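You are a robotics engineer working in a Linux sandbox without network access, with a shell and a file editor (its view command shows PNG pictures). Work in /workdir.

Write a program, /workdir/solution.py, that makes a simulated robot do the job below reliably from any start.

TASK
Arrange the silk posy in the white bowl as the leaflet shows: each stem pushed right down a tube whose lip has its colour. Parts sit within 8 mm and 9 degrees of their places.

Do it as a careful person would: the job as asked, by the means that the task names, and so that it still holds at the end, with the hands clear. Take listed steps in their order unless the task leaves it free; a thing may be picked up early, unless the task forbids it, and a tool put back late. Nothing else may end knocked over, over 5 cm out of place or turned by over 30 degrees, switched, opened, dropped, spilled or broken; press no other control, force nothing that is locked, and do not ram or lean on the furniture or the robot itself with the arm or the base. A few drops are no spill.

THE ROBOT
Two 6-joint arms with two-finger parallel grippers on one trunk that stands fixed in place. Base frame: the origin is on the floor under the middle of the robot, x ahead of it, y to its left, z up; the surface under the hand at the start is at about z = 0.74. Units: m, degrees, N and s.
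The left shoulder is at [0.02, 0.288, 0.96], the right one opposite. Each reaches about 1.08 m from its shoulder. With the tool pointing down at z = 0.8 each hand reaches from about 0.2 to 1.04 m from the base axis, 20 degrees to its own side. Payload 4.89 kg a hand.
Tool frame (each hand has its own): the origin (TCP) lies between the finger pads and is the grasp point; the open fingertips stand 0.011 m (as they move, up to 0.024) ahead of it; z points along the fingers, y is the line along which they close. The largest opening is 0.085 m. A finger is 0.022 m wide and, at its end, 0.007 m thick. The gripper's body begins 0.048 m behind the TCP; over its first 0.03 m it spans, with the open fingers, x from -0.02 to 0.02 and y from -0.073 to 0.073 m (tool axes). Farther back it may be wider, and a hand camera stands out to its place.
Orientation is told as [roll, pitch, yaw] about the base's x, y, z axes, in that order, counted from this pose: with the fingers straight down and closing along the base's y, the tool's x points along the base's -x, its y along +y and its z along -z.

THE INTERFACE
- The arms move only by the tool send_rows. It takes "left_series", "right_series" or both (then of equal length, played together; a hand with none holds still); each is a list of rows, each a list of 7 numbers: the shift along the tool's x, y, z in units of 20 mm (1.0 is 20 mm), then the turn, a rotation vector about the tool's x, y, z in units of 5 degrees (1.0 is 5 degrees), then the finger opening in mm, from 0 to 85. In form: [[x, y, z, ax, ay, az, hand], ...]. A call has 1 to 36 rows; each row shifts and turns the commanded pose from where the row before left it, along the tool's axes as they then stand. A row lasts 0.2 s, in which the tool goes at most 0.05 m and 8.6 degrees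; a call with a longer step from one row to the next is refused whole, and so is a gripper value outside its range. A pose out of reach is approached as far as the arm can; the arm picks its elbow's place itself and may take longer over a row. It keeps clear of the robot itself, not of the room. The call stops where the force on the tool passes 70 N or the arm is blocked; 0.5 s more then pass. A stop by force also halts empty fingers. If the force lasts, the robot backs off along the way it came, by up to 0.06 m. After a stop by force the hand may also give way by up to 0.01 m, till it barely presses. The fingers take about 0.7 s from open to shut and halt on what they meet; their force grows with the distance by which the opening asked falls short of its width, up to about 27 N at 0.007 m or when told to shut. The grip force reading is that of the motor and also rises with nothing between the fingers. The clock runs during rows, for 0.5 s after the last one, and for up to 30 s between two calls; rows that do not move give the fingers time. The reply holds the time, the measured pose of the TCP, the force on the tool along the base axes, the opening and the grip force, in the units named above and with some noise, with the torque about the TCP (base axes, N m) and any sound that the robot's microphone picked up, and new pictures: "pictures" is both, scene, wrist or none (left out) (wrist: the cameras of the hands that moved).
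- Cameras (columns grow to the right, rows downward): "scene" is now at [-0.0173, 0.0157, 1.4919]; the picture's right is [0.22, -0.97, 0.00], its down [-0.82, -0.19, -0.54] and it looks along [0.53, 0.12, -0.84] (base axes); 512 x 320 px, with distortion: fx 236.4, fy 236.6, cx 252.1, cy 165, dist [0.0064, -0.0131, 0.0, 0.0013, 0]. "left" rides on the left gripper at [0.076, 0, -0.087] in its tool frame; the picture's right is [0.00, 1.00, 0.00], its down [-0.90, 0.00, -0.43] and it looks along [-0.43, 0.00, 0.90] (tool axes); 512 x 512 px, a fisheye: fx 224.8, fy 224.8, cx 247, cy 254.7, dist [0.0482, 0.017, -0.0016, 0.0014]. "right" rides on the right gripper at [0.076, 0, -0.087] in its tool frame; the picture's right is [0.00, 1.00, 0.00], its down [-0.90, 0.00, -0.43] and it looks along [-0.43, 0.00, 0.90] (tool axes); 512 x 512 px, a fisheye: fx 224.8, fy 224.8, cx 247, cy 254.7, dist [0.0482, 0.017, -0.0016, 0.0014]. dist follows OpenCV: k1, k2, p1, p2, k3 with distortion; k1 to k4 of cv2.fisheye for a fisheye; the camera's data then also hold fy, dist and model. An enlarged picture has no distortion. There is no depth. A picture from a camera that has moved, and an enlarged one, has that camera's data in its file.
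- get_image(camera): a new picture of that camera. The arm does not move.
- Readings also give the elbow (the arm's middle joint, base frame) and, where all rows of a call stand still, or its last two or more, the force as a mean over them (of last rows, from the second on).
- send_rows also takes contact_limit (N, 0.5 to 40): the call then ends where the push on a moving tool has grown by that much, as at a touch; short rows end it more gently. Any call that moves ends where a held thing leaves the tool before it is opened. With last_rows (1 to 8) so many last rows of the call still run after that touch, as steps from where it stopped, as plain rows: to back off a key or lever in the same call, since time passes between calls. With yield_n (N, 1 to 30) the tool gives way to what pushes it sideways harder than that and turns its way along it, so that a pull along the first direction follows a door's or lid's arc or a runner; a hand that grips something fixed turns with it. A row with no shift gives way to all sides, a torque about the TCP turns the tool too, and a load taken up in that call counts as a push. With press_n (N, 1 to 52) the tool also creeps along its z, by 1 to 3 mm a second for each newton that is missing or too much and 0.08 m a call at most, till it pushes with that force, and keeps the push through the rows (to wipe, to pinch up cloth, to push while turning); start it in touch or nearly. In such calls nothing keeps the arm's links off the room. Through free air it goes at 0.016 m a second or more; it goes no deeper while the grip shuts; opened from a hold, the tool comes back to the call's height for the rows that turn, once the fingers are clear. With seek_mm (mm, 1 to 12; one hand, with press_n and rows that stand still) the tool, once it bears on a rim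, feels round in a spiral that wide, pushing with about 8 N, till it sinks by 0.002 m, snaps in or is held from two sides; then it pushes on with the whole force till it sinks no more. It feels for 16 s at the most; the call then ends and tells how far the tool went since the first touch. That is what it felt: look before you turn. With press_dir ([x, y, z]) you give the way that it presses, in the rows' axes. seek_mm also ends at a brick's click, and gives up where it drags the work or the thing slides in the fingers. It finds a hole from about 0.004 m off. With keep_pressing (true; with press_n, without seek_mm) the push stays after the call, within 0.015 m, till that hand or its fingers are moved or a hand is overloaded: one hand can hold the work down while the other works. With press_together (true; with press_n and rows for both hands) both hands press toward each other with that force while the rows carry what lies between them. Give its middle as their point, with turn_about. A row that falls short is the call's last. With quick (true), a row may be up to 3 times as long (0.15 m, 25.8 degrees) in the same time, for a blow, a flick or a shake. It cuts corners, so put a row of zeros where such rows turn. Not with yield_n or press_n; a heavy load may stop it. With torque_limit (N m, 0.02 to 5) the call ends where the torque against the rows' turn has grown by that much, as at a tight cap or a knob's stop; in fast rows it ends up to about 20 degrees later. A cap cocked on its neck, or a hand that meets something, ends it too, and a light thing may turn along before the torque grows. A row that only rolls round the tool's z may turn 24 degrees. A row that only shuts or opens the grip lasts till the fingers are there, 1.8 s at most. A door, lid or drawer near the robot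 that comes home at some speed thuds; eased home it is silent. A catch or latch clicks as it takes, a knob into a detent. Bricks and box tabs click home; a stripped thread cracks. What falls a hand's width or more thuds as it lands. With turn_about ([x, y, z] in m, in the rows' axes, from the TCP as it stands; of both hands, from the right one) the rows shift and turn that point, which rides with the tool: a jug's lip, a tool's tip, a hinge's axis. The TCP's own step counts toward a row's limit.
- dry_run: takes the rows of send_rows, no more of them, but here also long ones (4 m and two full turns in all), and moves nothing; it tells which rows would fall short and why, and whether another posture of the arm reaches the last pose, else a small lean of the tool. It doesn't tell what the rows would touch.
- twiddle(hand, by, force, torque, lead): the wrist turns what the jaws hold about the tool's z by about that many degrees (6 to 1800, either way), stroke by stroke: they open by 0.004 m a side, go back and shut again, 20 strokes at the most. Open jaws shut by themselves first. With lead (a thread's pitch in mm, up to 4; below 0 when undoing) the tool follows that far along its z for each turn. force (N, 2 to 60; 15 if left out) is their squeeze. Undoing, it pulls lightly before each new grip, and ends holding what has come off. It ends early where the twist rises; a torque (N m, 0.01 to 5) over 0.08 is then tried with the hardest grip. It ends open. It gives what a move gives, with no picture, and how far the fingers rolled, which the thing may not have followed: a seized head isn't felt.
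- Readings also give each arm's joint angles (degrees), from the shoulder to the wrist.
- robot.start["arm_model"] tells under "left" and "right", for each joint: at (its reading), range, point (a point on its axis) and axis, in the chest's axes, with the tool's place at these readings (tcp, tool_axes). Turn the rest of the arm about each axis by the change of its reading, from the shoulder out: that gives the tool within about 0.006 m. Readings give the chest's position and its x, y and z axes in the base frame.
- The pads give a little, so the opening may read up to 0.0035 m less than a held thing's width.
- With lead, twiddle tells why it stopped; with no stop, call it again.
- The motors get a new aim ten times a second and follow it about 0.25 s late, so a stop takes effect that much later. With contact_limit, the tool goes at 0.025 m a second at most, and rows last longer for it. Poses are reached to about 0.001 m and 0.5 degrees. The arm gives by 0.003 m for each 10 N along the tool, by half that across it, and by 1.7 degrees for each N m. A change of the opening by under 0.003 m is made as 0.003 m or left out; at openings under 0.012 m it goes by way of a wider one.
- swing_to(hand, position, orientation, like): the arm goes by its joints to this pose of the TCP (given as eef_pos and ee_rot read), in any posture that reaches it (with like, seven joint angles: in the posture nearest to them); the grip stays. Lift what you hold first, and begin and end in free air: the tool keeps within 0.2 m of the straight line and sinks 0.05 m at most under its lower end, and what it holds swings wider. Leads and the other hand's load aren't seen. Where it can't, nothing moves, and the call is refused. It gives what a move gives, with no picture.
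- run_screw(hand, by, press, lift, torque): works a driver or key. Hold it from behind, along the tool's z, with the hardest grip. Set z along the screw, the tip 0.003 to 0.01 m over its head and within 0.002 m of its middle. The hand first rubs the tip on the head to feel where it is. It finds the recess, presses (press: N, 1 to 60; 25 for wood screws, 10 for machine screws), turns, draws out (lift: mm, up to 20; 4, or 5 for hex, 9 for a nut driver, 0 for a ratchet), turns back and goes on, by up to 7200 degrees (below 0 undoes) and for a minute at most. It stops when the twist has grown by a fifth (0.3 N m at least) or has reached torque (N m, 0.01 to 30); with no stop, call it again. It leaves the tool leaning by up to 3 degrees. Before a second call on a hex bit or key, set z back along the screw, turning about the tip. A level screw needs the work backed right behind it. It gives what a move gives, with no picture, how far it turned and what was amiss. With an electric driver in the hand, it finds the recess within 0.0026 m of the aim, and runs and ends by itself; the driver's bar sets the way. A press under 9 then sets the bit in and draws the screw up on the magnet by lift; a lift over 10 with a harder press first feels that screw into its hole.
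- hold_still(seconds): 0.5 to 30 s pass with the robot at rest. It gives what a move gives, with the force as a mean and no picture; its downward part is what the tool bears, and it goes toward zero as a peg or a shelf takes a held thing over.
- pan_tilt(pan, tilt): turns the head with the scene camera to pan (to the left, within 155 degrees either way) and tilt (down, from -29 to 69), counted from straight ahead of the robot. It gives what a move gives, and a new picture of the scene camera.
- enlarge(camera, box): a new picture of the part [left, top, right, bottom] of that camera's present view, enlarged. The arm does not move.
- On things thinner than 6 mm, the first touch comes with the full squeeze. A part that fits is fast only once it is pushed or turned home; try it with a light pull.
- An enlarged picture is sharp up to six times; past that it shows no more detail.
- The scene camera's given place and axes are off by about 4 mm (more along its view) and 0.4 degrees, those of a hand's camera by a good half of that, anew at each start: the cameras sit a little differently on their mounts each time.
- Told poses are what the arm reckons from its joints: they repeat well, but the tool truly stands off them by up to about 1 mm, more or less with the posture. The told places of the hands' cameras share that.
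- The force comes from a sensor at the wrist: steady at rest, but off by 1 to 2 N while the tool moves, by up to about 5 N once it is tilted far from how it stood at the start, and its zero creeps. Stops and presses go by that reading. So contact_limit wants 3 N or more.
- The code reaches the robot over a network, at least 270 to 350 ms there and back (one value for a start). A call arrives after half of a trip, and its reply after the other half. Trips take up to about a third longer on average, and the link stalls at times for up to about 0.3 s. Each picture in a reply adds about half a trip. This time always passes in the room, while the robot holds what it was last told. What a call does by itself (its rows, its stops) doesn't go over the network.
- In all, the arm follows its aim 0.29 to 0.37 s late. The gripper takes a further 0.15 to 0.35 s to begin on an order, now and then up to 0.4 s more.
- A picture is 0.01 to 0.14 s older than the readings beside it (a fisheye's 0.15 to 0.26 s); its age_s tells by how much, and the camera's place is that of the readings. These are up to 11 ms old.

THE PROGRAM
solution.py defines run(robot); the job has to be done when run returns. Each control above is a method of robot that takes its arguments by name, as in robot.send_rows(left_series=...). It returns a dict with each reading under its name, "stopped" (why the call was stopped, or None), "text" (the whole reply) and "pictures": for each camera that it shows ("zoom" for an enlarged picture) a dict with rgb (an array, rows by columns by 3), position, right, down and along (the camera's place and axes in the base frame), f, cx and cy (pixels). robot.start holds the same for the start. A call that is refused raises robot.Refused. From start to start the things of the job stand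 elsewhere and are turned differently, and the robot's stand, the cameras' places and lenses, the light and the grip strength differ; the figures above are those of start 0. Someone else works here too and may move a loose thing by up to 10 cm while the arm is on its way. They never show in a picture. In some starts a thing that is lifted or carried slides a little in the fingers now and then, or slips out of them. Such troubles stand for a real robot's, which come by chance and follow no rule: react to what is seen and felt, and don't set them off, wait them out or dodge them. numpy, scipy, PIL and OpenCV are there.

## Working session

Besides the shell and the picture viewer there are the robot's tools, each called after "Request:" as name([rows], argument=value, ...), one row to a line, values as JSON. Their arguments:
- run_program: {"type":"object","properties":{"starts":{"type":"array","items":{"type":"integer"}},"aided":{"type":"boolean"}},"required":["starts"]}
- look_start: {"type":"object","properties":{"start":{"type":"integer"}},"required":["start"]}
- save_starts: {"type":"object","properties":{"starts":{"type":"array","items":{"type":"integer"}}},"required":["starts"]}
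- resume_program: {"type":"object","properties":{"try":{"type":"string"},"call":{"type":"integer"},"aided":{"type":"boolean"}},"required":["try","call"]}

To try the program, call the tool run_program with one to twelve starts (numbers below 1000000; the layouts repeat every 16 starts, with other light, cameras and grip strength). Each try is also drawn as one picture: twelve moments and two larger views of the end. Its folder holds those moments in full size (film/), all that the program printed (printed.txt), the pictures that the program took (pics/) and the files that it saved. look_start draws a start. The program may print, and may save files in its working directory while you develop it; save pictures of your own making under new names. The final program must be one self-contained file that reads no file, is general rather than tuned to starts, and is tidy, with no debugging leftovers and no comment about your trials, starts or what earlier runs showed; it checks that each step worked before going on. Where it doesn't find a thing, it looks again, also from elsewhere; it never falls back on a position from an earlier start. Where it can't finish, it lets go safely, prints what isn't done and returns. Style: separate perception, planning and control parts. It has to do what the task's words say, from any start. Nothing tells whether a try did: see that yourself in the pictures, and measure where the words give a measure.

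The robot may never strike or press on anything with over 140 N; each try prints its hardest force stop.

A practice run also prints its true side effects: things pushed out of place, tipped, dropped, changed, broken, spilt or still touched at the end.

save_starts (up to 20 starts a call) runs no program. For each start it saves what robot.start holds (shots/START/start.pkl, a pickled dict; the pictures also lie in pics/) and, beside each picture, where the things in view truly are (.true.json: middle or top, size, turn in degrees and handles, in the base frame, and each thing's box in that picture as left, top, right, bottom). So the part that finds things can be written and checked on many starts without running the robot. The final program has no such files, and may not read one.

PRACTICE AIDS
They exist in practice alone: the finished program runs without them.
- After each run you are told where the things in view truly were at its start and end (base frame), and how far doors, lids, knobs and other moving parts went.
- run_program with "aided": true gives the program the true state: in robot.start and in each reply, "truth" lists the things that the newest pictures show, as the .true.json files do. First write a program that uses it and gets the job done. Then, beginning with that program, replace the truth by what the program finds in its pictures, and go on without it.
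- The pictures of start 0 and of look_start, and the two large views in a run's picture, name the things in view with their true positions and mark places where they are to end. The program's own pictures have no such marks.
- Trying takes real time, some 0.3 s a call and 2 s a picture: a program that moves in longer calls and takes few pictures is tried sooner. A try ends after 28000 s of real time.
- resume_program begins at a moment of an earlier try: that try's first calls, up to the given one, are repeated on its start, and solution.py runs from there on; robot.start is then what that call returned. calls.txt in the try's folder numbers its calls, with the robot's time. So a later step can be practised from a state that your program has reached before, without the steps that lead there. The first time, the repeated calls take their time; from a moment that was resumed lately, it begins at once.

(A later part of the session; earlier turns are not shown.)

View /workdir/v/a.png

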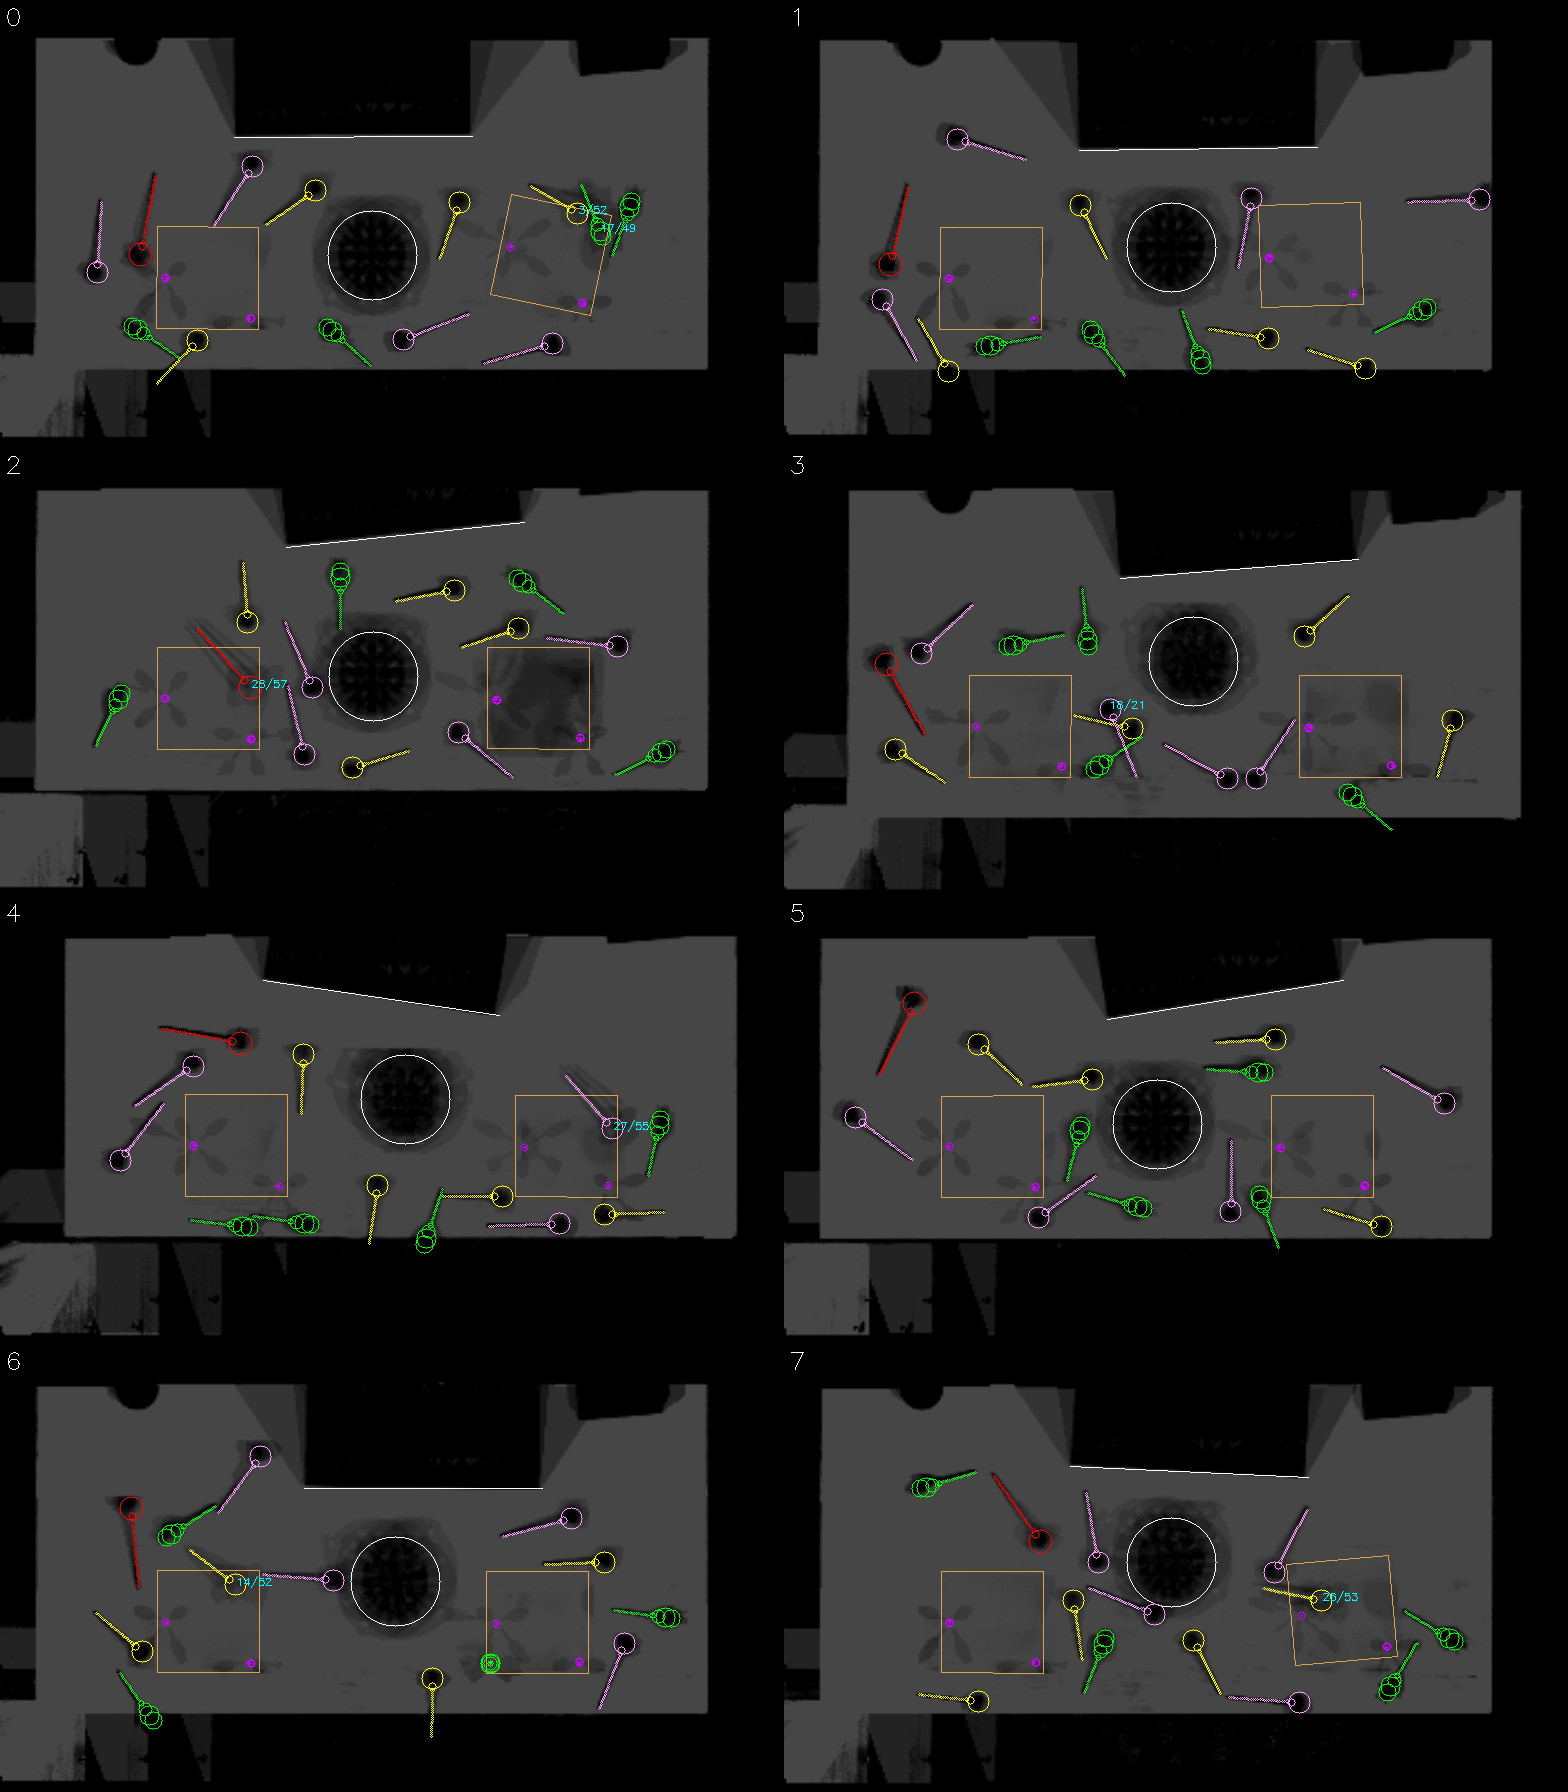

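View /workdir/v/b.png

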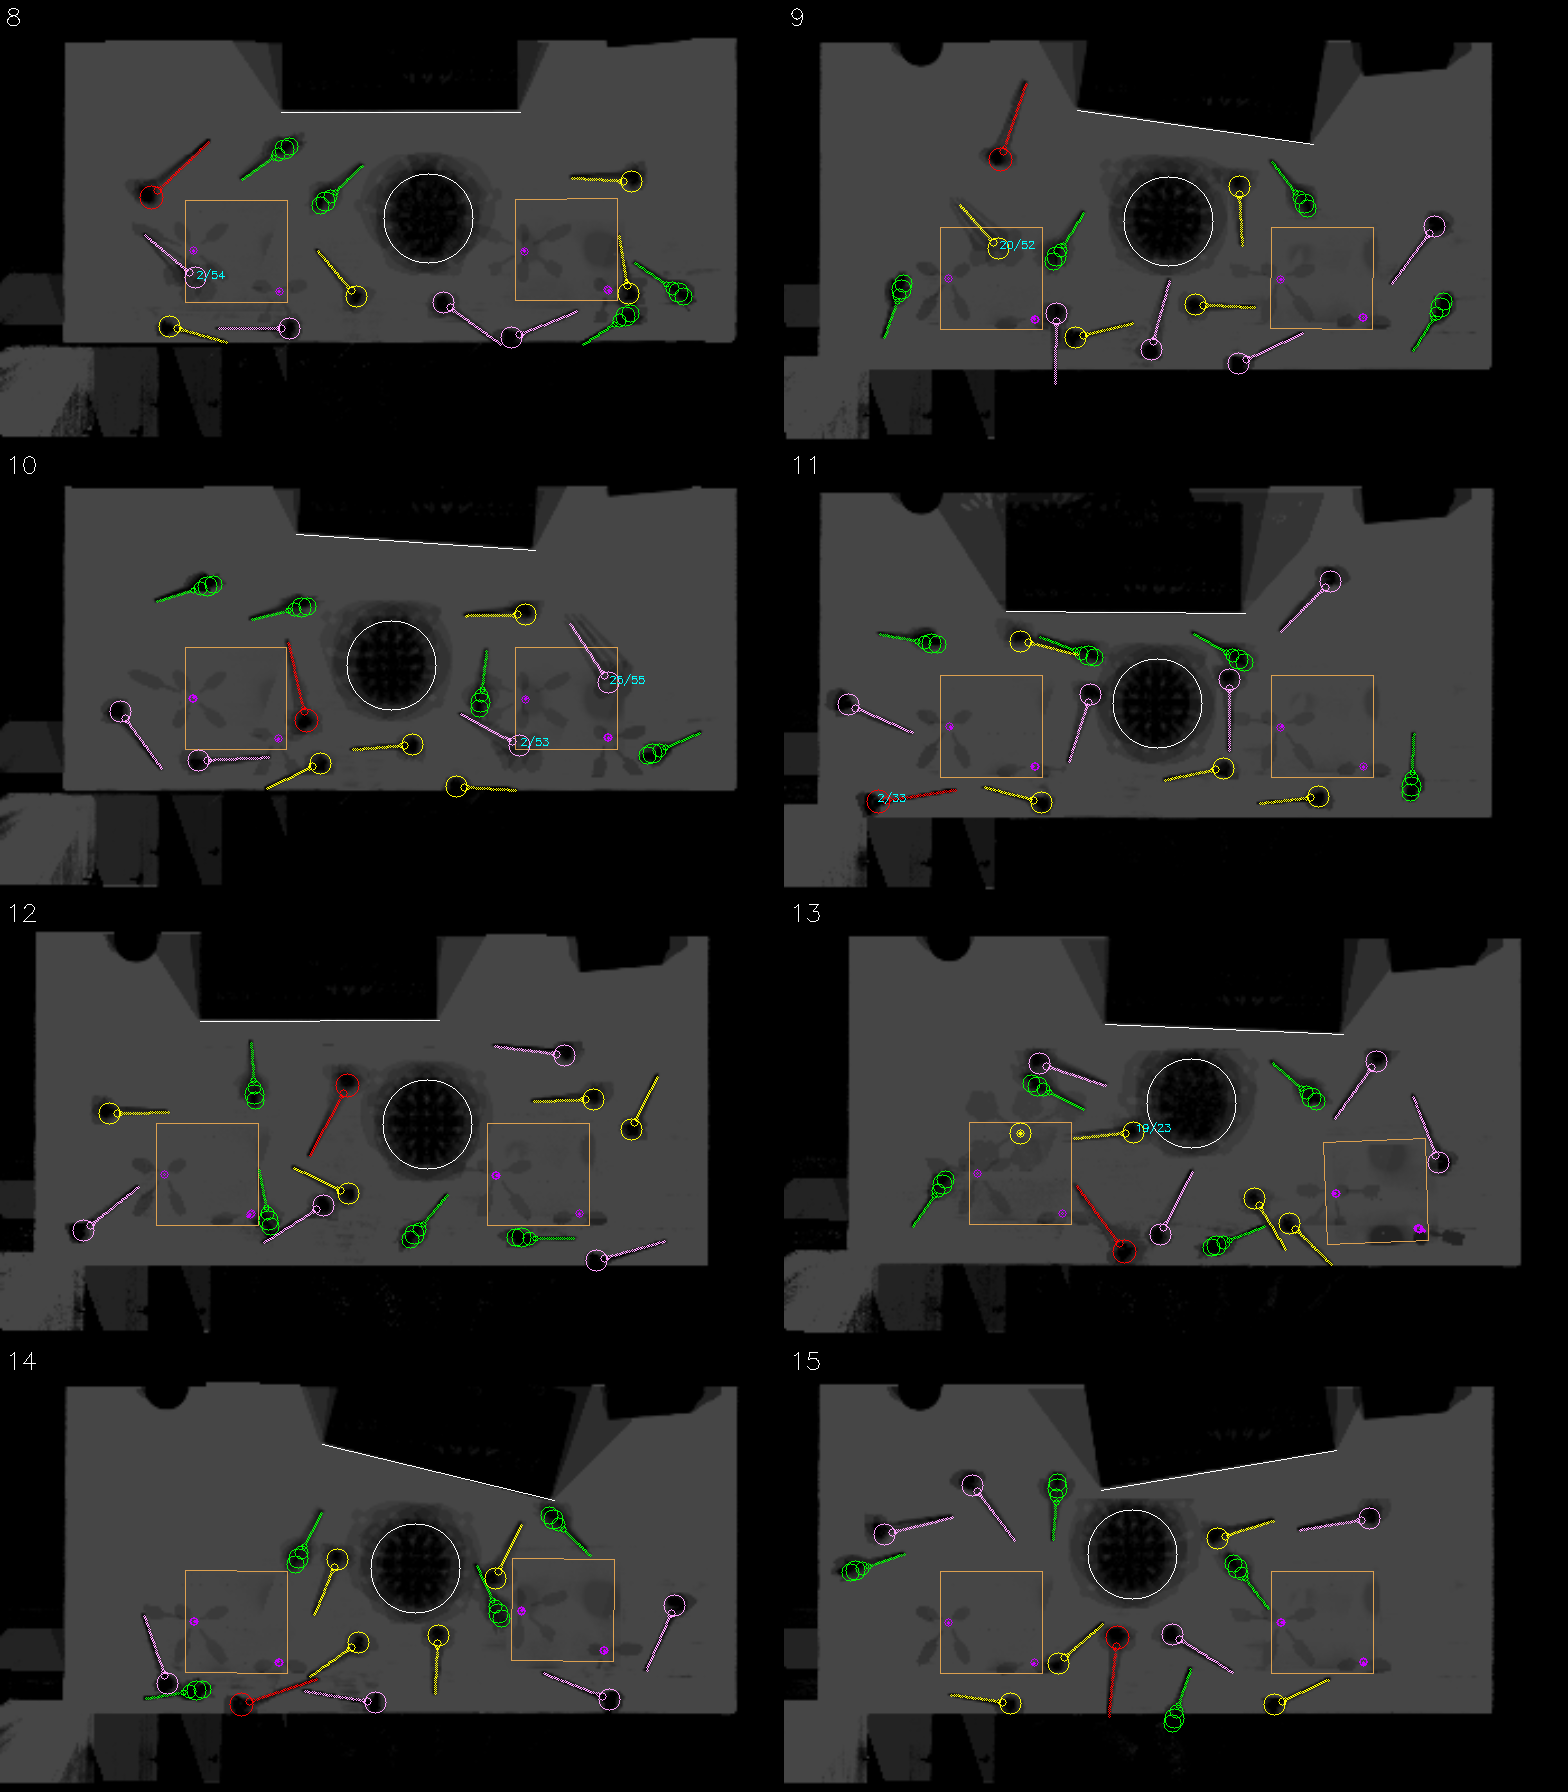

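```bash
cd /workdir && ls runs/004_start0/pics runs/005_start0/pics | grep png | tr '\n' ' '; cat mont.py; tail -c 1500 runs/004_start0/printed.txt; ls runs/004_start0
```

```text
000_left.png 000_right.png 000_scene.png 013_zoom.png 017_left.png 020_right.png 020_scene.png 021_zoom.png 023_zoom.png 026_zoom.png 029_zoom.png 030_zoom.png 035_right.png 035_scene.png 036_zoom.png 047_zoom.png 050_right.png 050_scene.png 051_zoom.png 058_zoom.png 061_left.png 065_right.png 065_scene.png 066_zoom.png 068_zoom.png 070_zoom.png 074_zoom.png 075_zoom.png 079_right.png 079_scene.png 080_zoom.png 097_zoom.png 102_zoom.png 107_zoom.png 110_zoom.png 117_zoom.png 121_right.png 121_scene.png 122_zoom.png 129_zoom.png 131_right.png 131_scene.png 132_zoom.png 138_zoom.png 140_zoom.png 142_zoom.png 144_zoom.png 147_zoom.png 148_left.png 150_zoom.png import sys,cv2,numpy as np
def mont(out,files,cols=3,size=512,rot=False):
    ims=[]
    for f in files:
        im=cv2.imread(f) if isinstance(f,str) else f
        if rot: im=im[::-1,::-1]
        s=size/max(im.shape[:2]); im=cv2.resize(im,None,fx=s,fy=s,interpolation=cv2.INTER_CUBIC if s>1 else cv2.INTER_AREA)
        c=np.zeros((size,size,3),np.uint8); c[:im.shape[0],:im.shape[1]]=im[:size,:size]
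        if isinstance(f,str): cv2.putText(c,f.split('/')[-1],(4,14),0,0.5,(0,255,255),1)
        ims.append(c)
    while len(ims)%cols: ims.append(ims[0]*0)
    cv2.imwrite(out,np.vstack([np.hstack(ims[i:i+cols]) for i in range(0,len(ims),cols)]))
if __name__=='__main__':
    mont(sys.argv[1],sys.argv[4:],int(sys.argv[2]),int(sys.argv[3]))

     along 0.8 depth 23.6 , tilt: [12.9, 57.2]
STOP stopped in row 4 (right hand): the force on the tool changed by as much as was asked; the commanded pose now lies on the row's line, as far along as the tool got
ins4 right err mm [-1.4  0.2  8. ] deg [ 0.2 -0.   0.1] F [-0.6, 1.8, 1.1] gap 0.0396 26.4 q [49.6, 31.2, 0.0, 87.6, 128.9, 100.8, -131.4] t 143.6
Traceback (most recent call last):
  File "solution.py", line 118, in run
    transfer(robot,L,Rr,np.array([0.398,0.003,0.7425]),np.array([0.347,0.136,0.762]),0.08,0.130,*tube(0.026,0.813,15,180),0,0.145)
    ~~~~~~~~^^^^^^^^^^^^^^^^^^^^^^^^^^^^^^^^^^^^^^^^^^^^^^^^^^^^^^^^^^^^^^^^^^^^^^^^^^^^^^^^^^^^^^^^^^^^^^^^^^^^^^^^^^^^^^^^^^^^^^
  File "solution.py", line 100, in transfer
    insert(robot,Rr,tipB,uB,lip,ax,length)
    ~~~~~~^^^^^^^^^^^^^^^^^^^^^^^^^^^^^^^^
  File "solution.py", line 106, in insert
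    rep=A.go(p-ax*(0.008*i),step=0.004,contact_limit=12,still=2,tag='ins%d'%i); print('     along',round(A.F@ax,1),'depth',round((p-A.p)@ax*1000,1),rep['text'][-150:].split('head pan')[1])
                                                                                                                                                    ~~~~~~~~~~~~~~~~~~~~~~~~~~~~~~~~~~~~^^^
IndexError: list index out of range
calls.txt
film
film.png
pics
printed.txt
solution.py
```

```bash
cd /workdir && P=runs/004_start0/pics; python3 mont.py v/a.png 3 512 $P/021_zoom.png $P/029_zoom.png $P/030_zoom.png $P/036_zoom.png $P/051_zoom.png $P/066_zoom.png $P/074_zoom.png $P/075_zoom.png $P/080_zoom.png
```

```text
(no output)
```

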